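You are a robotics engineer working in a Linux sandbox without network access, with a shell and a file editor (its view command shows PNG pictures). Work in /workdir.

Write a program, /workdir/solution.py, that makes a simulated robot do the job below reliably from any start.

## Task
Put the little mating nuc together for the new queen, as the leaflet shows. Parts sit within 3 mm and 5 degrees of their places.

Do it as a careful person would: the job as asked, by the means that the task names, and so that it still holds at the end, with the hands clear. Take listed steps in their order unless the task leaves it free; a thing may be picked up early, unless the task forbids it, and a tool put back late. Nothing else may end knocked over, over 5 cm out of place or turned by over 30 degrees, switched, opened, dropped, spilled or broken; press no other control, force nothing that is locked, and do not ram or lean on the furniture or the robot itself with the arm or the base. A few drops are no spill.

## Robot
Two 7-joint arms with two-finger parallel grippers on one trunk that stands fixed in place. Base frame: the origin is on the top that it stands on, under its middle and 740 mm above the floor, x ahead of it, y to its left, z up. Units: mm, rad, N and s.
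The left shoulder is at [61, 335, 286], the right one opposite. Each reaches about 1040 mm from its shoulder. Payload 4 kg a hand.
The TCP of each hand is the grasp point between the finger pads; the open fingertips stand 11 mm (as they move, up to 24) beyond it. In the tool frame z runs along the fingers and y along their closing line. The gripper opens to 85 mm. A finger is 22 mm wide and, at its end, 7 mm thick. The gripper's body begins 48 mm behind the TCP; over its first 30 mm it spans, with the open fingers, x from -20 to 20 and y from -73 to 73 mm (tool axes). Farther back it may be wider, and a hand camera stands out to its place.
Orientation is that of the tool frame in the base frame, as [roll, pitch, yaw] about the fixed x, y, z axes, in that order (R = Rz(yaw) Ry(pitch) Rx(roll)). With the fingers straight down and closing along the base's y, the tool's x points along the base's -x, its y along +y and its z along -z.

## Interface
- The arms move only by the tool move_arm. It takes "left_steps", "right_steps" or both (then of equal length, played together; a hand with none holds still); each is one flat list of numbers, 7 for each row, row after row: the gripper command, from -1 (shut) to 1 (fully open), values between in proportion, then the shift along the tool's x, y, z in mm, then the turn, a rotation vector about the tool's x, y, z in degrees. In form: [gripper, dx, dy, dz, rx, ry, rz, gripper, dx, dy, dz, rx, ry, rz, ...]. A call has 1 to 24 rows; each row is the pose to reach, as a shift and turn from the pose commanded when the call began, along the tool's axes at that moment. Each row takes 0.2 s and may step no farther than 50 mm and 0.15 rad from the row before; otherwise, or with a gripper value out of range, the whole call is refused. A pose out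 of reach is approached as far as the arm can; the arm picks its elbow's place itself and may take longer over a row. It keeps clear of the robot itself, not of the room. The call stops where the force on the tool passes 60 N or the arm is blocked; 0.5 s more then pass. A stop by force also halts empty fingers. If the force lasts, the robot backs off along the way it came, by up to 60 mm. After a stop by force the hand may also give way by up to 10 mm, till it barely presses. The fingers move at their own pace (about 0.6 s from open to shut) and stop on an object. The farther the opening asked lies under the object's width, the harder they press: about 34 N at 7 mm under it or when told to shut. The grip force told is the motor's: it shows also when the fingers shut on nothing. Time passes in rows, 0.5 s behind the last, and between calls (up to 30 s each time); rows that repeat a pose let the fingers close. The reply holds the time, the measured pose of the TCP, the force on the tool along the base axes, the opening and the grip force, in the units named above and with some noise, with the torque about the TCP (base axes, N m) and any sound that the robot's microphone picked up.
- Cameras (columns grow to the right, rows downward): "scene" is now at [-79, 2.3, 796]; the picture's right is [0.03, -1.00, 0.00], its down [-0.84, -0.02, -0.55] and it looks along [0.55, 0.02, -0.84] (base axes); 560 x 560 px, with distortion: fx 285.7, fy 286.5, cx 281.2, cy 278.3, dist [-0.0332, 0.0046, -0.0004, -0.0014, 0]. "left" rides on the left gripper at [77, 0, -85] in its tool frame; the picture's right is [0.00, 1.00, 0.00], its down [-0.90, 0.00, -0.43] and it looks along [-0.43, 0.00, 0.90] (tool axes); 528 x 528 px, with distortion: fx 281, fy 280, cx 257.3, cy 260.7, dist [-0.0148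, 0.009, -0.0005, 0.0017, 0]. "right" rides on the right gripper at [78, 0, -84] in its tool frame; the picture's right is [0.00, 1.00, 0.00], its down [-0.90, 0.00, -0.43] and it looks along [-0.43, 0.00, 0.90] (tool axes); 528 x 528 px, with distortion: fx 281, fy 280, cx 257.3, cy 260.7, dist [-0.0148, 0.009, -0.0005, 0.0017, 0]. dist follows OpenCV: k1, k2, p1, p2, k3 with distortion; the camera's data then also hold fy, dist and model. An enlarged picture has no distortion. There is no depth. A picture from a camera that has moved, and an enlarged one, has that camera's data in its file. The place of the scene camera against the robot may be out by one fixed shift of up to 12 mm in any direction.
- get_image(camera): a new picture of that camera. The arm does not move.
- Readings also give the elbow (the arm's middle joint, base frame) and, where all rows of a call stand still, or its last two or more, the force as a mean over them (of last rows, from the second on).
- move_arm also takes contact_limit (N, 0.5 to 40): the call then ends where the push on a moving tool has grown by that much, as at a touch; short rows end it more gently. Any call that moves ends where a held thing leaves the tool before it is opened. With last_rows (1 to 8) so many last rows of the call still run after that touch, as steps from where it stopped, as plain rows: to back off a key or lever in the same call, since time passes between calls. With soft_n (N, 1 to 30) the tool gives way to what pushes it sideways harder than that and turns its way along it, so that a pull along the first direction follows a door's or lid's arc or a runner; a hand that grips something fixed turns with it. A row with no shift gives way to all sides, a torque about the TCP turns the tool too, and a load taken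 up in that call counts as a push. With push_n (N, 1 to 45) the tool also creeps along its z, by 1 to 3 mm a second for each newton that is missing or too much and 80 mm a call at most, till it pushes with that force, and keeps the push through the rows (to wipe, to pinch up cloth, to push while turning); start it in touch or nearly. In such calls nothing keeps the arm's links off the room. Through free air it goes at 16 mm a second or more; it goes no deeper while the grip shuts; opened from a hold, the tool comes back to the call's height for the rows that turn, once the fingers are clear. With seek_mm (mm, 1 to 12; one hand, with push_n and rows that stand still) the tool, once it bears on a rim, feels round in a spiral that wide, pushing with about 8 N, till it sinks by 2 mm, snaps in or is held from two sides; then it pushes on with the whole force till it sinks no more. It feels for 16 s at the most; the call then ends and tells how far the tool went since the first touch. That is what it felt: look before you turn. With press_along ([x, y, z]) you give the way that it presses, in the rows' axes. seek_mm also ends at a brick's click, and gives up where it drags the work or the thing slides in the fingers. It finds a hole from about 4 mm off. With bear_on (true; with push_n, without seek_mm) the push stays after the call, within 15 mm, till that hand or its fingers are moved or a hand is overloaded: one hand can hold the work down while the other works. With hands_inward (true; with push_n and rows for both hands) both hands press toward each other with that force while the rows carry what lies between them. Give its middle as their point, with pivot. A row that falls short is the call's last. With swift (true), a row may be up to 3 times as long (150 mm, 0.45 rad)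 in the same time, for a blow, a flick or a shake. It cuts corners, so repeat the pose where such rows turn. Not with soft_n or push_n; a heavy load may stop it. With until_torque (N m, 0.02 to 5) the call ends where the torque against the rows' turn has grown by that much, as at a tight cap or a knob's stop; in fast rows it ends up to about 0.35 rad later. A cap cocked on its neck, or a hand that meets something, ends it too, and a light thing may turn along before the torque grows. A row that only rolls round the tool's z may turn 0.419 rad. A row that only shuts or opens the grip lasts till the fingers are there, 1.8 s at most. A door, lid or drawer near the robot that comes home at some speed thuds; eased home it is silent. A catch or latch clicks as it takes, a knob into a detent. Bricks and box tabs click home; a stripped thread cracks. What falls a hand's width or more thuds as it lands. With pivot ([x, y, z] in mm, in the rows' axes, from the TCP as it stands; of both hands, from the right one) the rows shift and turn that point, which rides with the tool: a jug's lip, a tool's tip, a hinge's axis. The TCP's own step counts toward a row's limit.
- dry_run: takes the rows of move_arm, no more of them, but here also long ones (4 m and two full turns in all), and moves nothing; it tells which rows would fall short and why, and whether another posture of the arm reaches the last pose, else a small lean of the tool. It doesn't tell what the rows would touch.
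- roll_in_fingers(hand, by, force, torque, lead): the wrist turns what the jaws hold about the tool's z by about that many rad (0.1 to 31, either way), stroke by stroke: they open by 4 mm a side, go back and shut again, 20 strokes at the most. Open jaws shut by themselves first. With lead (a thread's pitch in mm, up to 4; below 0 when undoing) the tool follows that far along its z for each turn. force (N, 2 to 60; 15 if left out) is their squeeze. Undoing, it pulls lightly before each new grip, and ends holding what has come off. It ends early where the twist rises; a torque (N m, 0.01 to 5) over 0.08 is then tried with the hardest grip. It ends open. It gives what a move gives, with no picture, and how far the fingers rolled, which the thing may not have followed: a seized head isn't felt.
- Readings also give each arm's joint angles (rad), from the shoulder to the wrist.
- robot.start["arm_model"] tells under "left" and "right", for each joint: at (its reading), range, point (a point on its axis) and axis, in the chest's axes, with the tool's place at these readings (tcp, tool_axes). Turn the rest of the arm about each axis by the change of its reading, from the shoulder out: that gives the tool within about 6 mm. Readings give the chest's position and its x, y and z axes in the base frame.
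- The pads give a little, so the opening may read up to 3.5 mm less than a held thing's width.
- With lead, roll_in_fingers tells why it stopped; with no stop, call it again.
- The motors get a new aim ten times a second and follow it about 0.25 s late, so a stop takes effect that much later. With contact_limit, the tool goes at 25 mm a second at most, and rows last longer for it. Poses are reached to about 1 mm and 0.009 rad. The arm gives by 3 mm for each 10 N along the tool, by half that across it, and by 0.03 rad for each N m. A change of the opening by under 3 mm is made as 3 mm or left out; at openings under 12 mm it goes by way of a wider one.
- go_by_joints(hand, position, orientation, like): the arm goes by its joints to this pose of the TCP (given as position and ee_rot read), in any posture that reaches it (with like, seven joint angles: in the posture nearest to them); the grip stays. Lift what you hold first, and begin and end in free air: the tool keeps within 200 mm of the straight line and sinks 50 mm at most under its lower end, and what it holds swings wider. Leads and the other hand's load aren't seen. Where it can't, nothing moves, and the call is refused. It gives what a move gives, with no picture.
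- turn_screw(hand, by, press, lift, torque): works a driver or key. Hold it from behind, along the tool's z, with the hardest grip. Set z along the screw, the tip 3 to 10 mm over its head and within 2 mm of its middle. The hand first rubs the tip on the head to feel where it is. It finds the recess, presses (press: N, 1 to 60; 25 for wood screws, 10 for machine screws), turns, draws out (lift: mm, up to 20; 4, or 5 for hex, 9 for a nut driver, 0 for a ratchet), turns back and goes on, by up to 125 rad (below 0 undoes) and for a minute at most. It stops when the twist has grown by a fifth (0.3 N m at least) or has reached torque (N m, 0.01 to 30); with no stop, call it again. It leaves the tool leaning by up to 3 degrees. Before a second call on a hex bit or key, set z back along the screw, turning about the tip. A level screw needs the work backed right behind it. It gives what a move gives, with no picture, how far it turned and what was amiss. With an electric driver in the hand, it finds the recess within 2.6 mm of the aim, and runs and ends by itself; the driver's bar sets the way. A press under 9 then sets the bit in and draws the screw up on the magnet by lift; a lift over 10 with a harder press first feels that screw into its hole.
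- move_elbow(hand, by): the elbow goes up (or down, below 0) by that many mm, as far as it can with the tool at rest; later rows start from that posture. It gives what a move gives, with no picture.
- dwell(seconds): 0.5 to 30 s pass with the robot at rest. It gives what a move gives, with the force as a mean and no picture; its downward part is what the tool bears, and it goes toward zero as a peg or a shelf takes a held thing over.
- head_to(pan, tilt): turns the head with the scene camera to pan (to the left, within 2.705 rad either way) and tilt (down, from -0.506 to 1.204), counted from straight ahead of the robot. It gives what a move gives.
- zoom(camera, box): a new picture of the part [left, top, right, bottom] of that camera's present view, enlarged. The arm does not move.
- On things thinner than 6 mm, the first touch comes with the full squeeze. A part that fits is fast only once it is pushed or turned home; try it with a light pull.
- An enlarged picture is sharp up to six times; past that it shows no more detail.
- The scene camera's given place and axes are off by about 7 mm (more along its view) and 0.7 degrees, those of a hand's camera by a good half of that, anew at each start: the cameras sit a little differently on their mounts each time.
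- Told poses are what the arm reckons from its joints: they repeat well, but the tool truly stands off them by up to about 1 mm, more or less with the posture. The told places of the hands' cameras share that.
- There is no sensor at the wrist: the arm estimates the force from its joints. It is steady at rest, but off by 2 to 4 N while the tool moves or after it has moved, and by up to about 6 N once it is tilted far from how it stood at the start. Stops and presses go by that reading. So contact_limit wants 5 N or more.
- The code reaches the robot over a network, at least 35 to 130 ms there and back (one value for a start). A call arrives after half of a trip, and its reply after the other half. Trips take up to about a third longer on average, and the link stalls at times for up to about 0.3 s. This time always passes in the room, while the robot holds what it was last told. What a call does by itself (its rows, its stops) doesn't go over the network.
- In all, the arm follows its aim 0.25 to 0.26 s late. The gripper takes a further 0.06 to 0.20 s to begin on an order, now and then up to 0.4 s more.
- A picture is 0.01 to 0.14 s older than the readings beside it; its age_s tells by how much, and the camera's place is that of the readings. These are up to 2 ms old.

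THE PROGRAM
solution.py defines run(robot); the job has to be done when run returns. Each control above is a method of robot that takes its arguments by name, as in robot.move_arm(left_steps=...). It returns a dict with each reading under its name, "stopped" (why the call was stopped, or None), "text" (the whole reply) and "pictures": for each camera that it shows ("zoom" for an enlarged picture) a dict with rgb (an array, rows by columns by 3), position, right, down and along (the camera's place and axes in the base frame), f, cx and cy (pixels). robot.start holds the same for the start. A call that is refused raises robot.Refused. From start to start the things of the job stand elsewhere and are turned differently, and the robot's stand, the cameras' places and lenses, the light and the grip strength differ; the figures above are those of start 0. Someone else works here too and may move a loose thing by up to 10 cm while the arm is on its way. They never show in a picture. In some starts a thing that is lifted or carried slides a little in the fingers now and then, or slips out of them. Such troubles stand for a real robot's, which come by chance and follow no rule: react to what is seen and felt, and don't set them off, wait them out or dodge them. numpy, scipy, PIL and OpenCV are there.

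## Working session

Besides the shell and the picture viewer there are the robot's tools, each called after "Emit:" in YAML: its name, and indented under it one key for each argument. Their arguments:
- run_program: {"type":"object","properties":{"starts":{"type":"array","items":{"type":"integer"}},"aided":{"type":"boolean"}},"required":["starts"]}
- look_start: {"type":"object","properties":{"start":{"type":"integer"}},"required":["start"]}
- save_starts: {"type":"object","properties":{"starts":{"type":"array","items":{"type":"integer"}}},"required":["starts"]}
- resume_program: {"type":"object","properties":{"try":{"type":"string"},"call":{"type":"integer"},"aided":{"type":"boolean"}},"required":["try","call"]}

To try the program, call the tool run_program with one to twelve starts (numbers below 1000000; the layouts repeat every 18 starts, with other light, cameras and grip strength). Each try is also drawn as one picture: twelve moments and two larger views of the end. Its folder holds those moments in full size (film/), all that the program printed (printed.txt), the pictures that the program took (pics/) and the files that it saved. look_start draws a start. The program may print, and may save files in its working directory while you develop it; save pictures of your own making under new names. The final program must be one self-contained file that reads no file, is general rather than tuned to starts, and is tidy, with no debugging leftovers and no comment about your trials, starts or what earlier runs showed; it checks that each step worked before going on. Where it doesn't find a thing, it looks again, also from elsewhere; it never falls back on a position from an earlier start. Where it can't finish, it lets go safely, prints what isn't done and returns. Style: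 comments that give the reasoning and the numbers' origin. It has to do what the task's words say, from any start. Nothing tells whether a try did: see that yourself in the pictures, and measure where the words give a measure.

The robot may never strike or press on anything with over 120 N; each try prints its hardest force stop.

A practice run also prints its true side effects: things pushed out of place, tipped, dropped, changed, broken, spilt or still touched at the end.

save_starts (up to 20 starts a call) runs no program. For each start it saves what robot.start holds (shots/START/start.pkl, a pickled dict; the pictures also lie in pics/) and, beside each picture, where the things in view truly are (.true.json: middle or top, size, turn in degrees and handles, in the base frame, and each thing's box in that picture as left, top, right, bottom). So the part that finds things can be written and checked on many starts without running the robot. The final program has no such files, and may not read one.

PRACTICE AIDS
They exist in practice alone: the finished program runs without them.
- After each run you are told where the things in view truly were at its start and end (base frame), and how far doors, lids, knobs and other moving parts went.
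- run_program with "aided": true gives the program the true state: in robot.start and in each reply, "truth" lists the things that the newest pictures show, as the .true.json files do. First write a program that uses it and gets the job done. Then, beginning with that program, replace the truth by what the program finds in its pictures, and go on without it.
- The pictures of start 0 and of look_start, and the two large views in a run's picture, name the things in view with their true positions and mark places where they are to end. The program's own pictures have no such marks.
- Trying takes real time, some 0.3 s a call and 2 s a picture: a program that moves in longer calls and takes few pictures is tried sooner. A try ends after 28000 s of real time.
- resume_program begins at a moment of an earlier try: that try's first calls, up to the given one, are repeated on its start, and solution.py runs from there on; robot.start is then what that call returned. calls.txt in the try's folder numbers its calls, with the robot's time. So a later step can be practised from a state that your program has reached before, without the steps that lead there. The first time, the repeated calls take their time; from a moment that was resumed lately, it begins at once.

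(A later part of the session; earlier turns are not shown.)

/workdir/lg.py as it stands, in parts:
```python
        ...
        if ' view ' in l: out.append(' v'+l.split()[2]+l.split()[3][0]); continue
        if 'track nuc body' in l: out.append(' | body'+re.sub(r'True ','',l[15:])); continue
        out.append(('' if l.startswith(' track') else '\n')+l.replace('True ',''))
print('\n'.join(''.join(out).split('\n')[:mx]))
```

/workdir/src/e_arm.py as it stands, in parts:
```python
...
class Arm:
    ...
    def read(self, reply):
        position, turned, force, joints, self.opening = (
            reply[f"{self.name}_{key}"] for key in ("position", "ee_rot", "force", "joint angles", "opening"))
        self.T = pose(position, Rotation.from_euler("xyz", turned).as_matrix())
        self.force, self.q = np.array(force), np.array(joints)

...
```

View /workdir/m.png

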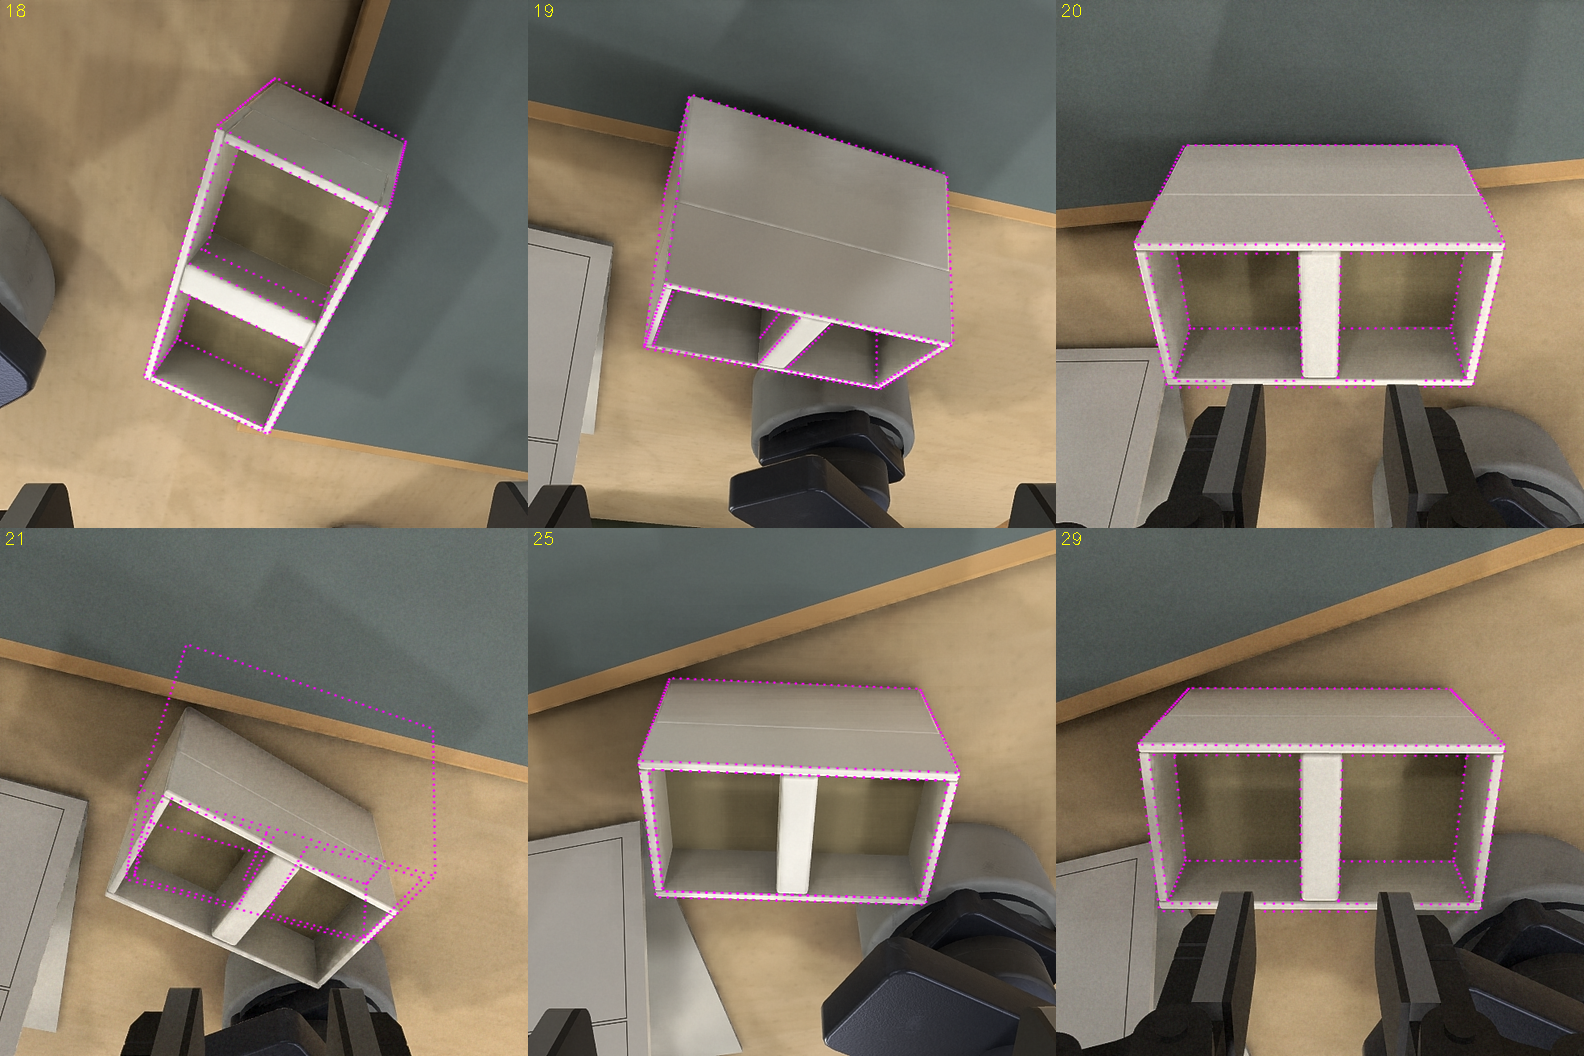

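```bash
cd /workdir && export OMP_NUM_THREADS=1 OPENBLAS_NUM_THREADS=1; python lg.py 008_start13 6-8 90 | cut -c1-330
```

```text
comb frame
#294 t378 r travel n=1 (362.1 43.8 233.6|179.5 -0.7 -41.7) err [-0.6 -0.1 -0.3] 0.45 F [-0.8 -1. -1.9] o12.1  v80l track comb frame 0.41 d4.4 slid (5.5 -0.2 -0.0|-0.0 -3.1 -0.0) inbody (-71.1 1.9 129.6|2.8 0.5 -0.1) | body 0.34 d2.0 (413.5 92.9 9.6|-0.1 -0.0 48.4)  v81l track comb frame 0.43 d0.2 slid (5.4 -0.2 0.1|-0.0 -3.0 -0.
#305 t396 r feel_to n=17 (362.0 43.5 147.6|-179.6 -3.2 -41.7) err [ 0.6 0.8 -1.2] 0.37 F [-0.5 -0.1 -1.4] o12.1  v82l v83l track comb frame 0.31 d1.5 slid (5.3 1.2 -0.2|0.1 -2.8 -0.0) inbody (-71.7 -0.4 44.1|-0.3 -0.4 -0.1) | body 0.31 d0.2 (413.5 92.8 9.6|-0.1 -0.0 48.4) 
#311 t400 r feel_to n=4 (362.6 43.8 140.9|-179.9 -2.5 -41.6) err [0.3 0.2 2.4] 0.43 F [-1. -1.3 2.9] o12.1 
#312 t402 r rise_to n=2 (361.8 43.6 152.1|-179.9 -2.9 -41.7) err [-0.8 -0.2 -2.4] 0.42 F [-0.2 0.6 -2.6] o12.1  v84l track comb frame 0.34 d8.7 slid (2.6 1.5 -0.2|-0.0 -6.1 0.0) inbody (-72.5 8.4 48.5|3.3 -0.0 -0.1) | body 0.34 d0.5 (413.4 93.0 9.7|-0.0 0.0 48.4)  v85l track comb frame 0.32 d0.5 slid (2.5 1.0 -0.1|-0.1 -6.1 0.0)
#318 t406 r feel_to n=2 (364.6 41.2 148.2|179.9 -5.7 -41.7) err [ 0.4 -0.5 -0.5] 0.55 F [-0.3 -0.6 -1.7] o12.1  v86l v87l track comb frame 0.36 d7.9 slid (5.4 7.7 2.8|0.1 -6.0 0.2) inbody (-78.9 -3.0 41.9|0.4 0.0 -0.3) | body 0.30 d0.4 (413.5 92.8 9.5|-0.2 -0.0 48.4) 
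#324 t411 r feel_to n=4 (366.6 48.4 140.4|179.9 -6.3 -41.3) err [ 0.3 -0.3 -0.8] 0.17 F [-0.5 -0.7 -3.8] o12.1  v88l track comb frame 0.23 d5.0 slid (3.7 3.4 1.0|0.0 -6.1 0.1) inbody (-67.8 1.3 35.8|-0.1 0.1 0.2) | body 0.31 d0.4 (413.4 93.0 9.7|-0.0 0.0 48.4) 
#326 t413 r rise_to n=2 (366.6 48.5 156.2|179.9 -6.3 -41.3) err [0. 0.1 0.4] 0.00 F [-0.2 -0.9 -3.1] o12.1  v89l track comb frame 0.30 d2.7 slid (5.7 2.2 0.6|0.0 -5.9 -0.0) inbody (-66.6 -1.0 52.0|-0.4 0.1 0.3) | body 0.29 d0.2 (413.4 93.0 9.7|-0.1 -0.0 48.4)  v90l track comb frame 0.33 d2.7 slid (4.1 3.6 1.1|0.1 -6.2 0.2) inbod
#334 t420 r feel_to n=2 (364.6 45.2 149.8|-180.0 -6.6 -41.6) err [ 0.4 -0. -0. ] 0.38 F [ 1.4 0.6 -1. ] o12.1  v91l v92l track comb frame 0.30 d1.0 slid (3.2 3.3 0.9|0.2 -6.1 0.1) inbody (-71.0 0.6 45.1|-0.5 -0.3 -0.1) | body 0.30 d0.4 (413.5 92.9 9.6|-0.1 -0.0 48.4) 
#340 t425 r feel_to n=4 (365.1 43.7 139.8|179.9 -6.6 -41.6) err [ 0.4 -0.6 0.2] 0.43 F [ 0.4 -0.4 -0.2] o12.1  v93l track comb frame 0.29 d3.1 slid (5.7 2.3 0.4|0.0 -5.9 -0.0) inbody (-71.4 -3.4 36.1|-0.6 0.1 -0.0) | body 0.31 d0.5 (413.4 93.0 9.7|-0.0 0.0 48.4) 
#342 t427 r rise_to n=2 (365.0 44.6 155.4|180.0 -6.6 -41.6) err [-0.1 0.9 0.4] 0.07 F [ 0.8 0.4 -1.9] o12.1  v94l track comb frame 0.34 d0.8 slid (5.9 1.6 0.2|-0.0 -5.9 -0.0) inbody (-70.0 -3.2 51.6|-0.7 0.0 0.1) | body 0.33 d0.1 (413.4 93.0 9.7|-0.0 -0.0 48.4) 
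#345 t430 r feel_to n=2 (363.4 43.4 148.0|179.9 -5.9 -41.6) err [ 0.7 -0.5 -0.8] 0.13 F [ 0.1 -0.6 -2.9] o12.1  v95l v96l track comb frame 0.32 d1.1 slid (5.6 2.5 0.7|0.1 -6.0 -0.0) inbody (-72.9 -1.0 43.7|0.1 0.0 0.1) | body 0.32 d0.2 (413.5 92.9 9.6|-0.1 -0.0 48.4) 
#351 t435 r feel_to n=4 (363.7 44.3 139.6|-180.0 -5.8 -41.6) err [ 0.2 -0.1 0.4] 0.27 F [ 0.1 0.5 -0.8] o12.1  v97l track comb frame 0.25 d2.3 slid (3.5 2.8 0.5|-0.0 -6.0 0.1) inbody (-72.2 1.7 35.3|0.3 -0.0 -0.0) | body 0.29 d0.1 (413.5 92.9 9.7|-0.1 0.0 48.4) 
#356 t440 r feel_to n=5 (364.9 42.9 132.7|179.9 -6.1 -41.5) err [-0.8 -1. 6.3] 0.18 F [-0.7 1.8 -1.5] o12.1 STOP 5 v98l track comb frame 0.18 d2.4 slid (2.3 1.1 -0.4|-0.0 -5.9 -0.0) inbody (-71.0 0.5 29.1|-0.1 0.1 0.1) | body 0.31 d0.2 (413.5 92.9 9.6|-0.0 -0.0 48.4) 
#358 t442 r rise_to n=3 (365.8 43.2 154.5|179.9 -6.2 -41.5) err [0.9 0.3 0. ] 0.11 F [-0.4 1.1 -3. ] o12.1  v99l track comb frame 0.32 d0.5 slid (2.4 1.0 -0.6|-0.0 -6.0 0.0) inbody (-70.0 0.0 51.3|-0.1 0.2 0.1) | body 0.29 d0.2 (413.4 92.9 9.7|-0.0 0.0 48.4) 
#361 t444 r feel_to n=2 (363.3 42.5 148.6|179.9 -6.2 -41.5) err [-0.1 0.2 0.3] 0.20 F [ 0.2 0.5 -2.1] o12.1  v100l v101l track comb frame 0.36 d3.0 slid (3.5 3.3 0.8|0.2 -6.2 0.1) inbody (-74.0 0.5 44.0|0.1 -0.1 -0.0) | body 0.31 d0.3 (413.5 92.8 9.6|-0.1 -0.0 48.5) 
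#367 t449 r feel_to n=4 (363.5 44.4 139.4|179.5 -6.2 -41.2) err [-0.5 -0.3 -0.1] 0.41 F [-0.5 -0.8 0.2] o12.1  v102l track comb frame 0.26 d2.7 slid (2.4 1.3 -0.3|-0.0 -6.0 -0.0) inbody (-71.5 2.6 35.9|-0.1 0.6 0.3) | body 0.31 d0.1 (413.5 92.8 9.6|-0.1 0.0 48.4) 
#372 t453 r feel_to n=5 (363.5 41.7 125.3|179.9 -5.9 -41.8) err [-0.2 -0.9 -0.3] 0.13 F [ 0.4 -0.3 0.8] o12.1 
#373 t455 r feel_to n=3 (363.7 42.4 122.3|180.0 -6.1 -41.5) err [0.2 0.7 1. ] 0.42 F [ 0.7 -0.4 3.1] o12.1  v103l track comb frame 0.16 d1.2 slid (2.2 0.2 -0.8|0.0 -5.9 -0.0) inbody (-71.0 1.3 19.2|-0.1 0.0 0.1) | body 0.34 d0.2 (413.6 92.9 9.6|-0.1 -0.0 48.4) 
#375 t457 r jaws<let_go n=1 (363.7 42.3 121.2|180.0 -6.1 -41.3) err [ 0. -0.1 -1.1] 0.17 F [ 1. -0.3 1.8] o17.2 
#376 t458 r let_go n=3 (359.0 45.4 176.0|180.0 -6.1 -41.3) err [-0.3 -0.8 0.1] 0.00 F [-0.4 -0.3 -2.9] o17.2  v104l | body 0.34 d0.3 (413.5 92.9 9.5|-0.1 -0.1 48.4)  track comb frame 0.21 d2.2 (365.3 41.6 29.4|-0.5 0.2 49.3) inbody (-70.3 2.0 20.0|-0.4 0.2 0.9)
!!!! Trouble('the comb frame may not sit right')

comb frame
== plan comb frame right w 12 28 cost 0.0 (0.0 0.0 94.5|180.0 0.0 -90.0) lean 1 0.1s
#379 t463 r travel n=6 (367.0 -181.7 159.1|-178.7 0.3 -43.5) err [-0.5 0.4 -0. ] 0.29 F [-0.1 -0.5 -1.3] o28.1  v105r track comb frame 0.71 d2.9 (368.6 -179.0 9.1|-0.8 -0.9 45.9) inbody (-233.2 -146.7 -0.4|-0.7 -0.9 -2.5)
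#386 t469 r feel_to n=5 (367.0 -179.7 103.7|-178.8 -0.5 -44.4) err [ 0.3 -0.5 0.1] 0.50 F [ 1. -0.3 -0.9] o28.1 
#388 t471 r jaws n=1 (366.6 -179.5 103.9|-179.2 -0.8 -43.9) err [ 0. -0.2 0. ] 0.11 F [ 1. 0. -0.7] o12.1 
#389 t473 r feel_to n=4 (367.3 -178.9 119.6|-179.2 -0.8 -43.9) err [0.7 0.6 0.7] 0.00 F [ 0.2 -0.6 -3.3] o12.1 
#390 t474 r travel n=1 (365.8 -179.2 128.2|-179.1 -0.8 -43.9) err [-0.8 0.3 -0.7] 0.11 F [ 1. 1. -2.7] o12.1  v106r track comb frame 0.63 d4.3 slid (2.1 0.8 0.0|0.1 1.2 0.1) inbody (-234.0 -147.5 24.2|-1.9 -0.9 -2.4)
#392 t475 r travel n=10 (366.8 -169.6 231.5|-179.2 -0.8 -43.9) err [ -21.3 -237.6 -1.5] 3.21 F [-0.4 -0.2 -2.9] o0.0 STOP exc
!!!! Trouble('the comb frame has left the fingers')

comb frame
== plan comb frame left w 12 28 cost 0.0 (0.0 0.0 94.5|180.0 0.0 90.0) lean 0 0.4s
#395 t488 l travel n=36 (326.4 -222.0 157.7|179.6 -0.2 135.9) err [-1.6 0.8 -1.9] 0.56 F [ 0.6 1. -0.1] o27.5  v107l track comb frame 0.59 d1.6 (328.2 -222.7 8.9|0.2 -0.1 45.9) inbody (-292.7 -145.4 -0.6|0.3 -0.0 -2.5)
#402 t494 l feel_to n=5 (328.5 -223.3 102.6|180.0 -0.3 135.6) err [ 0.2 -0.4 -0.8] 0.34 F [0.5 1.6 1. ] o27.5 
#406 t498 l jaws n=1 (328.1 -223.1 103.6|-180.0 -0.3 135.6) err [-0.1 0. -0.1] 0.00 F [ 0.1 -0.9 0.8] o12.1 
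#407 t499 l feel_to n=4 (328.0 -223.0 118.9|-180.0 -0.3 135.6) err [-0.1 0.1 0.3] 0.00 F [0.4 0.9 0.6] o12.1 
#408 t500 l travel n=1 (328.0 -223.6 128.6|-179.9 -0.4 135.6) err [-0.1 -0.5 0. ] 0.13 F [-0.2 2.1 -0.3] o12.1  v108l track comb frame 0.60 d0.8 slid (-0.5 0.1 -0.1|0.0 0.6 -0.0) inbody (-294.2 -144.9 24.5|1.0 0.0 -2.9)
#410 t504 l travel n=12 (413.0 94.0 231.2|-179.8 1.0 138.5) err [ 0.3 0.7 -1.7] 0.42 F [ 0.2 0. -0.5] o12.1  v109l track comb frame 0.48 d0.2 slid (-0.5 0.0 -0.2|0.0 0.6 0.0) inbody (-0.0 -0.3 127.2|-0.2 0.2 0.0) | body 0.28 d1.0 (414.0 93.3 9.0|-0.0 -0.0 48.4) 
#414 t511 l feel_to n=17 (412.9 93.1 147.9|179.9 0.7 138.5) err [-0.6 -0.5 -0.4] 0.15 F [1.3 0.7 0. ] o12.1  v110l v111l track comb frame 0.46 d1.1 slid (-0.7 0.1 0.1|0.0 1.2 -0.0) inbody (-0.9 1.3 44.5|0.6 -0.2 0.0) | body 0.35 d0.2 (413.9 93.3 9.0|-0.0 -0.0 48.5) 
#420 t516 l feel_to n=4 (413.7 93.1 139.3|179.9 1.4 138.5) err [ 0.5 -0.6 0.7] 0.25 F [0.4 2. 0.6] o12.1  v112l track comb frame 0.44 d0.7 slid (-0.1 0.1 0.2|0.0 1.0 -0.0) inbody (-0.6 -0.6 35.7|-0.3 -0.2 0.0) | body 0.35 d0.3 (414.0 93.1 9.0|-0.0 -0.0 48.4) 
#425 t521 l feel_to n=5 (413.9 93.4 125.0|179.8 1.0 138.5) err [-0.9 0.2 -0.7] 0.18 F [-0.9 1.1 0.4] o12.1 
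#426 t522 l feel_to n=3 (414.2 93.3 123.1|179.8 0.7 138.5) err [ 0.3 -0.1 2.1] 0.29 F [-0.8 1.1 4.2] o12.1  v113l track comb frame 0.43 d0.1 slid (-0.0 0.1 0.2|0.0 0.9 0.0) inbody (0.3 0.6 19.4|0.3 -0.3 -0.0) | body 0.27 d0.2 (413.9 93.3 8.9|0.0 -0.0 48.4) 
#428 t524 l jaws<let_go n=1 (414.1 93.1 121.6|179.8 1.2 138.5) err [ 0.4 0.2 -1.4] 0.60 F [-1. 0.2 0.6] o16.8 
#429 t525 l let_go n=3 (413.7 93.8 176.8|179.8 1.3 138.5) err [0.6 0.1 0.2] 0.06 F [ 0.6 0.1 -0.7] o17.2  v114l | body 0.29 d0.3 (413.9 93.2 9.1|-0.0 -0.0 48.4)  track comb frame 0.64 d0.4 (413.6 94.0 28.3|0.3 -0.3 48.3) inbody (0.4 0.8 19.2|0.4 -0.3 -0.1)
```

```bash
cd /workdir && grep -n -i -E "^ *39[0-4][^0-9]" runs/008_start13/calls.txt | cut -c1-600; cat runs/008_start13/printed.txt | head -30; ls runs/008_start13/film | head -20; python lg.py 008_start0 1 30 all | cut -c1-260
```

```text
390:390 473.6 s move_arm
391:391 473.7 s zoom
392:392 475.3 s move_arm
393:393 478.5 s move_arm
394:394 484.0 s move_arm
The queen excluder is in.
Trying again: the left hand got no proper grip on the feeder
Trying again: there is no way to take the feeder and put it in
The feeder is in.
Trying again: the comb frame does not go in
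Trying again: the comb frame does not go in
Trying again: the comb frame may not sit right
Trying again: the comb frame has left the fingers
The comb frame is in.
Not done: comb frame, comb frame, vent slide, entrance slide, crown board, cork, cell plug, roof
00_0s.png
01_28s.png
02_76s.png
03_99s.png
04_127s.png
05_161s.png
06_191s.png
07_237s.png
08_294s.png
09_363s.png
10_427s.png
11_529s.png

feeder
== plan feeder left w 12 28 cost 0.0 (0.0 0.0 88.5|180.0 0.0 0.0) lean 0 0.1s
#76 t149 l travel n=9 (210.7 -112.6 151.9|179.3 -0.2 -111.2) err [-1.4 1.7 -0.1] 0.49 F [ 1.1 -1.8 2.4] o28.2  v20l track feeder 0.53 d7.0 (215.8 -109.6 7.3|0.6 -0.2 -111.2) inbody (-276.5 32.2 2.2|-0.3 -0.1 -156.3)
#78 t150 l travel n=1 (215.4 -108.5 151.8|-179.4 -0.2 -111.3) err [0.9 0.1 1. ] 0.11 F [-0.2 -1.3 2. ] o28.2  v21l track feeder 0.51 d0.8 (215.8 -110.4 7.2|0.7 -0.3 -111.1) inbody (-277.0 31.6 2.1|-0.3 -0.2 -156.2)
#80 t151 l shift_to n=2 (214.6 -107.9 117.4|-179.5 -0.1 -111.3) err [-0.2 1.5 -0.3] 0.29 F [ 0.3 -1.5 3.1] o28.2 
#81 t152 l shift_to n=1 (215.9 -109.6 117.8|-178.8 -0.4 -110.8) err [ 1.1 -0.2 0.1] 0.60 F [-1.2 -1.5 2.3] o28.2 
#82 t153 l shift_to n=1 (214.8 -109.7 117.6|-179.5 -0.1 -111.3) err [-0. -0.3 -0.1] 0.29 F [-0.8 -2.2 2.2] o28.2 
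#83 t154 l feel_to n=5 (215.0 -109.4 95.2|-179.3 -0.6 -111.3) err [-0. 0.2 -0.5] 0.36 F [-0.2 -1.9 2.6] o28.2 
#84 t155 l shift_to n=1 (214.9 -109.4 96.6|-179.5 -0.1 -110.8) err [-0.1 0.2 0.9] 0.40 F [-0.6 -2.9 2.4] o28.2 
#85 t156 l shift_to n=1 (214.5 -109.4 95.5|-179.0 0.1 -111.3) err [-0.5 0.2 -0.2] 0.55 F [-0.3 -1.8 2.2] o28.2 
#86 t157 l shift_to n=1 (215.6 -109.5 95.9|-179.3 -0.6 -111.3) err [0.6 0.1 0.2] 0.36 F [-0.4 -1.1 2.5] o28.2 
#87 t158 l jaws n=1 (215.5 -109.3 95.6|-179.4 -0.6 -111.3) err [-0.1 0.2 -0.3] 0.11 F [-0.9 -1. 2. ] o12.2 
#88 t159 l feel_to n=4 (215.0 -110.0 110.6|-179.3 -0.6 -111.3) err [-0.5 -0.7 0. ] 0.11 F [-0.9 -2.3 -2.6] o12.2 
#89 t160 l travel n=1 (215.9 -109.0 121.0|-179.3 -0.6 -111.2) err [0.4 0.3 0.4] 0.16 F [-0.7 -2.5 -1.6] o12.2  v22l track feeder 0.56 d2.7 slid (-1.6 -1.7 -0.4|-0.1 -0.3 -0.1) inbody (-274.9 29.6 27.4|-0.3 -0.4 -156.3)
#91 t163 l travel n=12 (416.4 63.0 225.4|-179.2 -0.4 -129.7) err [-56.2 -46.8 -0.2] 5.25 F [-0.8 -2.4 1.4] o0.0 STOP exc
!!!! Trouble('the feeder has left the fingers')
```

View /workdir/runs/008_start13/film.png

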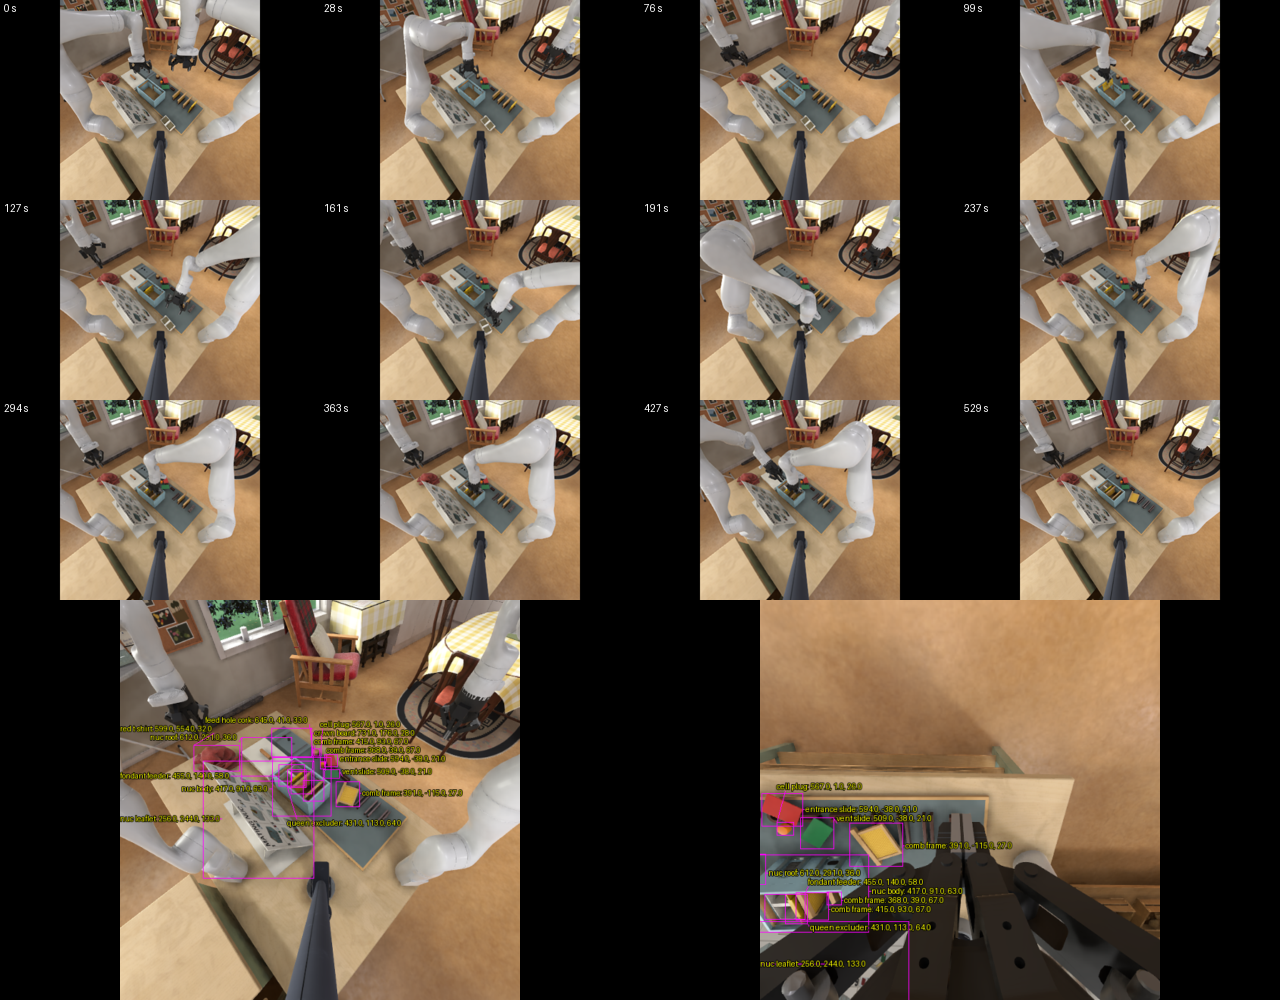

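```bash
cd /workdir && export OMP_NUM_THREADS=1 OPENBLAS_NUM_THREADS=1; python - <<'E'
import re
s=open('lg.py').read()
s=s.replace("        if 'track nuc body' in l: out.append(' | body'+re.sub(r'True ','',l[15:])); continue\n","        if 'track nuc body' in l: out.append(' |b '+' '.join(re.sub(r'True ','',l[15:]).split()[:2])); continue\n        l=re.sub(r'track [a-z ]+','',l) if l.startswith(' track') and not out.append('') else l\n        if l.startswith(' ') and re.match(r' [01]\\.',l): out.append(l.replace('True ','')); continue\n        if re.match(r'#\\d+ t',l) and 'full' not in sys.argv: l=re.sub(r'\\([^)]*\\) ','',l,1)\n")
open('lg.py','w').write(s)
E
python lg.py 008_start2 8-11 90 | cut -c1-300
```

```text
crown board
== plan crown board left w 15 31 cost 0.7 (16.5 2.0 30.0|180.0 -12.0 -30.0) lean 12 0.2s
#402 t536 l travel n=10 err [0.1 1.5 0.4] 0.23 F [0.3 0.4 0.3] o31.1  v96l 0.85 d0.3 (726.7 155.9 19.2|0.6 0.1 45.0) inbody (223.8 -221.4 9.6|0.6 0.2 -10.7)
#409 t542 l feel_to n=5 err [ 0.4 0.2 -1. ] 0.46 F [ 0. -1.8 2.3] o31.1 
#413 t546 l jaws n=1 err [ 0.2 -0.6 0.8] 0.64 F [ 0.5 -1.2 1.7] o15.7 
#414 t547 l feel_to n=4 err [-0.6 0. -0.7] 0.15 F [ 0.6 -1.1 -0.8] o15.7 
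#415 t548 l travel n=1 err [ 0.6 0.2 -0.4] 0.15 F [ 1.5 0. -1.4] o15.7  v97l 0.85 d1.2 slid (-0.9 0.2 -0.3|0.2 -0.0 -0.1) inbody (224.0 -222.4 34.9|0.7 0.5 -11.0)
#417 t551 l travel n=12 err [-1.8 -0.6 -1.6] 0.41 F [ 1.5 0.1 -0.8] o15.7  v98l 0.63 d1.7 slid (-1.4 0.0 0.1|0.1 0.5 -0.0) inbody (-1.0 0.2 142.1|-0.2 -0.6 0.2) |b 0.27 d1.1
#422 t556 l feel_to n=7 err [-0. 0.9 0. ] 0.39 F [ 0.7 -0.9 0.2] o15.7  v99l v100l 0.63 d6.6 slid (-0.3 -0.7 1.3|0.1 -2.6 0.8) inbody (1.0 0.4 111.6|1.5 2.6 -0.7) |b 0.28 d0.3
#428 t561 l feel_to n=3 err [-0.3 0.1 1.2] 0.72 F [ 2. -1.1 3.7] o15.7 
#429 t562 l feel_to n=3 err [0.2 0. 2.3] 0.14 F [ 0.7 -0.2 9.3] o15.7  v101l 0.61 d4.9 slid (0.0 0.5 2.7|-0.1 -1.9 -0.4) inbody (0.4 -2.9 100.5|-0.9 0.5 1.0) |b 0.29 d0.3
#431 t564 l rise_to n=2 err [-1.7 -0.2 -3.4] 0.73 F [ 0.4 -0.9 -2.9] o15.7  v102l 0.62 d7.8 slid (3.5 0.5 -2.7|-0.0 -1.6 0.5) inbody (1.8 -3.2 120.1|-0.3 -0.4 0.0) |b 0.29 d0.2 v103l 0.71 d4.9 slid (-0.1 0.0 0.4|-0.1 -1.6 0.5) inbody (-1.6 1.5 113.6|0.4 0.1 -0.0) |b 0.29 d0.4
#439 t570 l feel_to n=2 err [-0. -0.2 -0.6] 0.27 F [ 1.7 -0.3 1. ] o15.7  v104l v105l 0.65 d4.4 slid (-1.2 -0.2 4.6|-0.2 -1.6 0.5) inbody (0.2 -0.7 106.6|0.3 0.0 -0.0) |b 0.28 d0.4
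#445 t575 l feel_to n=4 err [ 0.2 -0.1 -0.4] 0.00 F [ 1.1 -1.2 -0.1] o15.7 
#446 t576 l feel_to n=3 err [0.2 0.1 1.3] 0.39 F [ 0.6 -0.4 2.9] o15.7  v106l 0.59 d2.7 slid (-0.7 0.3 3.0|0.0 -1.0 0.0) inbody (0.4 -2.5 101.1|-0.6 0.0 0.5) |b 0.30 d0.2
#448 t578 l rise_to n=2 err [-1.4 1. -1.5] 0.34 F [ 1.5 -0.5 -1.5] o15.7  v107l 0.60 d6.0 slid (2.2 0.9 -1.1|-0.1 -0.6 0.5) inbody (2.3 -3.0 120.3|-0.5 -0.5 0.0) |b 0.28 d0.2 v108l 0.55 d5.2 slid (4.4 1.2 -5.5|-0.2 -0.5 0.5) inbody (1.5 -2.4 122.4|-0.1 -0.0 -0.0) |b 0.29 d0.2 v109l 0.62 d4.9 slid (1
#461 t587 l feel_to n=2 err [ 0.4 0.3 -0.1] 0.30 F [ 0.9 -0.7 0.1] o15.7  v110l v111l 0.60 d3.2 slid (-0.3 0.2 -0.2|-0.0 -0.6 0.7) inbody (-0.3 -0.0 108.9|-0.1 0.2 -0.2) |b 0.27 d0.3
#467 t592 l feel_to n=3 err [-0.3 0.3 0.5] 0.06 F [ 1.4 0.2 -0.7] o15.7 
#468 t593 l feel_to n=3 err [ 0.3 -0.2 0.9] 0.18 F [ 1.7 -1.1 2.1] o15.7  v112l 0.69 d1.1 slid (-0.8 0.4 0.2|0.0 -0.6 0.3) inbody (0.3 -1.1 99.2|0.4 0.4 0.2) |b 0.33 d0.3
#470 t594 l jaws<let_go n=1 err [-1.1 0.6 -1.3] 0.67 F [ 1.3 -0.9 2.4] o19.9 
#471 t596 l let_go n=3 err [-0.1 0.1 0.2] 0.24 F [ 0.9 0. -0.5] o19.9  v113l |b 0.28 d0.8 0.63 d0.6 (419.5 94.9 108.4|0.4 0.5 55.9) inbody (0.3 -1.4 99.4|0.3 0.5 0.1)

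cork
== plan cork left w 34 50 cost 0.0 (0.0 0.0 35.3|180.0 0.0 -30.0) lean 0 1.5s
#473 t600 l travel n=8 err [0.6 0.2 2.4] 0.11 F [ 2.3 -1.2 1.3] o50.1  v114l 0.59 d2.3 (637.4 22.8 20.6|0.3 -0.3 44.8) inbody (63.0 -222.2 11.8|0.2 -0.3 -11.0)
#480 t606 l feel_to n=5 err [ 0.2 0.7 -0.4] 0.20 F [ 2.7 -1. 0.4] o50.1 
#484 t611 l jaws n=1 err [ 0. 0. -0.1] 0.06 F [ 2.1 -1.1 1.5] o33.6 
#485 t612 l feel_to n=4 err [-0.3 -0.2 0.7] 0.06 F [ 1.7 -1. -0.9] o33.6 
#486 t613 l travel n=1 err [ 0.8 0.2 -0.2] 0.00 F [ 1.7 -0.8 -0.8] o33.6  v115l 0.50 d1.1 slid (-0.9 0.3 -0.6|-0.0 -0.0 -0.0) inbody (63.1 -223.3 36.9|0.2 -0.2 -10.8)
#488 t616 l travel n=8 err [-1.1 -0.4 -0.9] 0.27 F [ 1.8 -1. 1. ] o33.6  v116l 0.35 d0.2 slid (-1.0 0.3 -0.5|0.0 -0.1 0.0) inbody (62.0 -0.1 137.4|0.2 0.1 0.1) |b 0.37 d0.9
#493 t622 l feel_to n=7 err [ 0.1 -0.3 0.8] 0.24 F [ 2. -1.3 1.9] o33.6  v117l v118l 0.46 d0.2 slid (-1.0 0.3 -0.4|-0.0 -0.4 -0.0) inbody (62.5 -1.1 107.1|0.1 0.5 -0.0) |b 0.39 d0.4
#499 t626 l feel_to n=4 err [ 0.1 -0.2 -1.1] 0.13 F [ 1.2 -1. 0.8] o33.6 
#500 t628 l feel_to n=3 err [-0.3 -0.1 0.8] 0.00 F [ 1.2 -1.4 0.5] o33.6  v119l 0.49 d0.2 slid (-1.2 0.3 -0.3|0.0 -0.3 -0.0) inbody (62.6 -0.4 91.7|0.4 0.0 -0.0) |b 0.42 d0.4
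#502 t630 l jaws<let_go n=1 err [-0.9 0.4 0.1] 0.57 F [ 0.3 -1. -0.1] o39.2 
#503 t631 l let_go n=4 err [ 0.1 -0.1 0.3] 0.44 F [ 1. -0.7 0.3] o39.2  v120l |b 0.36 d0.4 0.73 d0.8 (453.8 147.0 101.0|0.4 -0.1 55.6) inbody (62.9 -0.5 91.5|0.4 -0.1 -0.2)

cell plug v121l v122l
 best cell plug inspect 0.63 0.61 0.59 0.58 (572.9 -6.1 15.3|37.9 -67.2 -93.4)
 best cell plug inspect 0.62 0.62 0.08 0.08 (573.0 -6.1 15.6|38.4 -67.7 -93.7)
== plan cell plug right w 15 31 cost 6.6 (0.0 21.5 6.0|90.0 90.0 0.0) lean 17 1.1s
#510 t645 r travel n=14 err [-1. 0.3 -0.8] 0.18 F [-0.7 0.8 0.6] o31.1  v123r 0.30 d1.4 (574.2 -5.5 16.0|73.1 -0.0 -141.0) inbody (4.3 -185.7 6.4|73.1 -0.0 163.2)
#517 t651 r feel_to n=5 err [-0.6 -0.1 0.1] 0.38 F [-1. 2.2 1.9] o31.1 
#520 t654 r jaws n=1 err [-0.1 0. 0. ] 0.00 F [-1.8 2.2 1.5] o14.8 
#521 t655 r feel_to n=4 err [ 0.2 -0.1 -0.2] 0.00 F [-1. 1.5 -0.3] o14.8 
#522 t656 r travel n=2 err [ 0.4 -0.1 0.2] 0.11 F [-1.6 2.3 -0.5] o14.8  v124r 0.17 d2.6 slid (-0.7 -0.3 1.2|0.0 -3.0 -0.0) inbody (4.7 -185.5 45.6|70.1 0.2 163.5)
#524 t659 r travel n=9 err [-1.3 1.4 -0.1] 0.26 F [1.4 4.9 1.4] o14.8 
#526 t665 l travel n=27 err [0.1 0.5 0.3] 0.38 F [-0.5 -0.4 0.5] o36.4  v125l 0.57 d3.5 slid (2.0 0.7 1.5|0.0 -1.9 0.0) inbody (-58.9 -100.4 251.7|44.6 0.2 123.8)
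#532 t670 l feel_to n=5 err [ 0.3 -0.2 0.1] 0.07 F [1.2 0.2 0.7] o36.4 
#533 t672 l jaws n=1 err [-0.2 -0.3 0. ] 0.00 F [0.8 0. 1.2] o23.5 
#534 t673 r jaws n=1 err [0. 0.1 0. ] 0.00 F [1.2 4.4 2. ] o26.9 
#535 t674 r hand_over n=4 err [ 0.2 -0.7 -0.1] 0.00 F [-0.3 3.7 0.5] o26.9  v126l 0.23 d3.9 slid (-4.0 0.2 1.2|-0.0 2.0 -0.0) inbody (-59.4 -100.7 249.8|46.5 0.2 123.8)
#538 t678 l travel n=6 err [0.1 1.9 0.1] 0.40 F [ 2.8 -0.3 0.7] o23.5  v127l 0.34 d1.2 slid (-4.6 0.2 2.2|-0.0 1.8 0.0) inbody (-16.5 0.4 136.7|-0.1 0.1 119.6) |b 0.23 d0.8
#541 t682 l feel_to n=7 err [ 0.1 0.4 -0.7] 0.31 F [ 1.2 -0.8 1.3] o23.5  v128l v129l 0.37 d0.8 slid (-5.2 0.2 2.6|-0.0 2.7 0.0) inbody (-18.3 -0.6 105.7|0.8 0.0 120.2) |b 0.23 d0.3
#547 t687 l feel_to n=8 err [ 0. 0.2 13.3] 0.00 F [ 1.1 -0.2 2.1] o23.5 STOP 6 v130l 0.34 d0.6 slid (-5.7 0.2 3.0|0.0 3.0 0.0) inbody (-19.0 -0.7 98.3|0.6 -0.1 120.2) |b 0.22 d0.3
#549 t689 l rise_to n=2 err [0.3 1.8 0. ] 0.19 F [ 2.6 -0.8 -0.4] o23.5  v131l 0.33 d0.6 slid (-6.2 0.1 3.4|0.0 3.3 -0.0) inbody (-17.8 -0.8 112.1|1.0 -0.0 120.2) |b 0.22 d0.2
#554 t693 l feel_to n=2 err [ 0. 0.1 -0.1] 0.53 F [ 1.5 -0.4 -0.1] o23.5  v132l v133l 0.36 d0.2 slid (-6.1 0.2 3.3|-0.0 3.2 0.0) inbody (-18.4 0.1 106.6|-0.5 -0.3 120.2) |b 0.24 d0.2
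#560 t698 l feel_to n=7 err [ 0.3 -0.5 12.7] 0.17 F [ 1.1 -0.9 1.1] o23.5 STOP 5 v134l 0.34 d0.1 slid (-6.1 0.1 3.3|0.0 3.5 0.0) inbody (-18.8 -1.7 98.2|0.2 -0.2 119.7) |b 0.23 d0.1
#562 t699 l rise_to n=2 err [-1. 1.4 -0. ] 0.17 F [ 2.1 -1.1 -0.5] o23.5  v135l 0.34 d0.3 slid (-6.2 0.1 3.4|0.0 3.3 0.0) inbody (-18.8 -0.5 112.4|0.1 -0.2 119.7) |b 0.23 d0.2
#567 t703 l feel_to n=2 err [-0.2 0.2 0.3] 0.52 F [ 0.7 -0.5 1. ] o23.5  v136l v137l 0.35 d0.4 slid (-6.0 0.1 3.2|-0.0 3.2 0.0) inbody (-18.7 -0.6 106.9|0.2 0.1 120.3) |b 0.23 d0.5
#573 t708 l feel_to n=7 err [0.5 1.6 0.1] 0.23 F [3.4 0.8 2.8] o23.5 
#574 t710 l feel_to n=3 err [ 0.4 -0.1 -0.2] 0.16 F [2.8 2.8 3.2] o23.5  v138l 0.25 d0.9 slid (-5.9 0.2 2.9|0.0 4.2 0.0) inbody (-17.2 -0.7 81.8|0.6 -0.1 120.1) |b 0.24 d0.2
#576 t711 l jaws<let_go n=1 err [-0.4 -0.5 0.2] 0.60 F [0.9 0.7 0.5] o28.8 
#577 t713 l let_go n=3 err [-0.2 -0.3 0.3] 0.15 F [ 3. -1.7 0.1] o28.3  v139l |b 0.23 d0.4 0.53 d2.0 (407.8 82.2 89.6|0.1 0.2 176.0) inbody (-16.7 0.5 80.1|0.2 0.2 120.3)
!!!! Trouble('the cell plug may not sit right')

cell plug v140l v141l
 best cell plug inspect 0.40 0.16 0.15 0.13 (408.0 81.2 91.9|-0.1 -0.3 178.8)
 best cell plug inspect 0.40 0.39 0.06 0.04 (408.0 81.1 91.8|-0.0 0.5 -11.4) |b 0.24 d0.9
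/workdir/lg.py:17: DeprecationWarning: 'count' is passed as positional argument
  if re.match(r'#\d+ t',l) and 'full' not in sys.argv: l=re.sub(r'\([^)]*\) ','',l,1)
```

```bash
cd /workdir && cat c5.py c1.py; python -c "import mujoco" ; python -c "import pybullet"; python -c "import numba"; which gcc g++ cc clang; python --version; cat ed.py
```

```text
from c1 import *
import re
def readings(d):
    last={}; out={}
    for l in open(d+'/log.txt'):
        m=re.match(r'#\d+ t\d+ (.) .*? n=\d+ \((.*?)\|(.*?)\)',l)
        if m: last[m[1]]=pose(list(map(float,m[2].split())),Rotation.from_euler('xyz',list(map(float,m[3].split())),degrees=True).as_matrix())
        m=re.match(r'#\d+ view (\d+) ([lr])',l)
        if m: out[int(m[1])]=last[m[2]]
    return out
FIX=[1e-3]*3+[1e-5]*3
for s in (0,1,2,3,7,11,13):
    d='runs/008_start%d'%s; RD=readings(d); eye={}
    K={n:pickle.load(open(f'{d}/v{n:03d}.pk','rb')) for n in RD}
    for h in('left','right'):
        N=[n for n in RD if K[n]['camera']==h]
        A=np.vstack([np.c_[np.eye(3),K[n]['tools'][h][:3,:3]] for n in N]); b=np.concatenate([K[n]['told'][:3,3]-RD[n][:3,3] for n in N])
        x=np.linalg.lstsq(np.vstack([A,.05*np.eye(6)[:3]]),np.append(b,[0,0,0]),rcond=None)[0]; print(s,h,len(N),'bias',x[:3],'eye',x[3:],'res',np.std((A@x-b).reshape(-1,3),0))
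        eye[h]=pose(x[3:],(inv(K[N[0]]['tools'][h])@K[N[0]]['told'])[:3,:3])
    st,m=pickle.load(open(d+'/survey.pk','rb'))
    for mode in 'ab':
        cams=newmounts(); L=things_of(st); board,body=L[0],L[2]
        for c in cams: cams[c].cast=m[c][1]
        V=[getview(d,n,cams) for n in range(3,9)]
        for v in V:
            h=v.camera.name
            if mode=='b': v.told=pose(RD[v.n][:3,3]+v.tools[h][:3,:3]@eye[h][:3,3],v.told[:3,:3])
            v.tools[h]=v.told@inv(eye[h])
        pads=[Thing(PADS,np.eye(4),h) for h in('left','right')]; pri={p:(p.T,FIX) for p in pads}
        fit(V,pads,(),(16,10,6,3,1.5),pri,[cams['left'],cams['right']])
        pri.update({board: standing(board.T @ shift(z=-board.T[2, 3]), 0.3), body: standing(body.T @ shift(z=MAT - body.T[2, 3]), 0.3)})
        fit(V,[board,body,*pads],L,(6,4,2.5,1.5,1.5),pri,[cams['left'],cams['right']])
        print('   ',mode,np.round([agreement(V,body,L),agreement(V,pads[0]),agreement(V,pads[1])],2),middle_of(body)-[t for t in truth(s) if t['name']=='nuc body'][0]['centre'])
from ov import *
def svview(d,n):
    st,m=pickle.load(open(d+'/survey.pk','rb')); cams=newmounts()
    for c in cams: cams[c].mount,cams[c].cast=m[c]
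    return getview(d,n,cams),things_of(st)
if __name__=='__main__':
  ims=[]
  for s,n in((3,3),(3,6),(1,4),(1,7),(0,4),(11,7)):
    v,L=svview('runs/008_start%d'%s,n); h=v.camera.name
    G=Shape([so for i,so in enumerate(gripper_shape(round(v.openings[h]),False).solids) if i in(0,1,3,4)],1.5)
    e=G.edges['points']; eye=apply(inv(v.tools[h]),v.T[:3,3]); e=e[~G.hides(eye,e)]
    u=v.project(apply(v.tools[h],e))[0]; sc=2.2
    im=cv2.resize(cv2.convertScaleAbs(v.rgb[:,:,::-1],alpha=1.6),None,fx=sc,fy=sc,interpolation=cv2.INTER_CUBIC)
    for x,y in (u+.5)*sc-.5: cv2.circle(im,(int(x*16),int(y*16)),12,(255,0,255),-1,cv2.LINE_AA,4)
    ims.append(label(im[600:980,130:1030],'%d %s'%(s,h)))
  montage(ims,2)
Python 3.13.15
def sub(f,a,b):
    f='/workdir/src/'+f if '/' not in f and f[1]=='_' else f
    s=open(f).read(); assert s.count(a)==1,(f,a,s.count(a)); open(f,'w').write(s.replace(a,b))Traceback (most recent call last):
  File "<string>", line 1, in <module>
    import pybullet
ModuleNotFoundError: No module named 'pybullet'
Traceback (most recent call last):
  File "<string>", line 1, in <module>
    import numba
ModuleNotFoundError: No module named 'numba'
which: no gcc in (/usr/local/sbin:/usr/local/bin:/usr/sbin:/usr/bin:/sbin:/bin)
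which: no g++ in (/usr/local/sbin:/usr/local/bin:/usr/sbin:/usr/bin:/sbin:/bin)
which: no cc in (/usr/local/sbin:/usr/local/bin:/usr/sbin:/usr/bin:/sbin:/bin)
which: no clang in (/usr/local/sbin:/usr/local/bin:/usr/sbin:/usr/bin:/sbin:/bin)
```

```bash
cd /workdir && python -c "
import mujoco; print(mujoco.__version__)
m=mujoco.MjModel.from_xml_string('<mujoco><worldbody><geom type=\"plane\" size=\"1 1 1\"/><body pos=\"0 0 .1\"><freejoint/><geom type=\"box\" size=\".01 .01 .01\"/></body></worldbody></mujoco>')
d=mujoco.MjData(m)
for i in range(500): mujoco.mj_step(m,d)
print(d.qpos)"
```

```text
3.10.0
[ 4.26547099e-20 -2.80261536e-19  9.89224458e-03  1.00000000e+00
  3.35448860e-17  1.11133014e-18 -2.10344407e-21]
```

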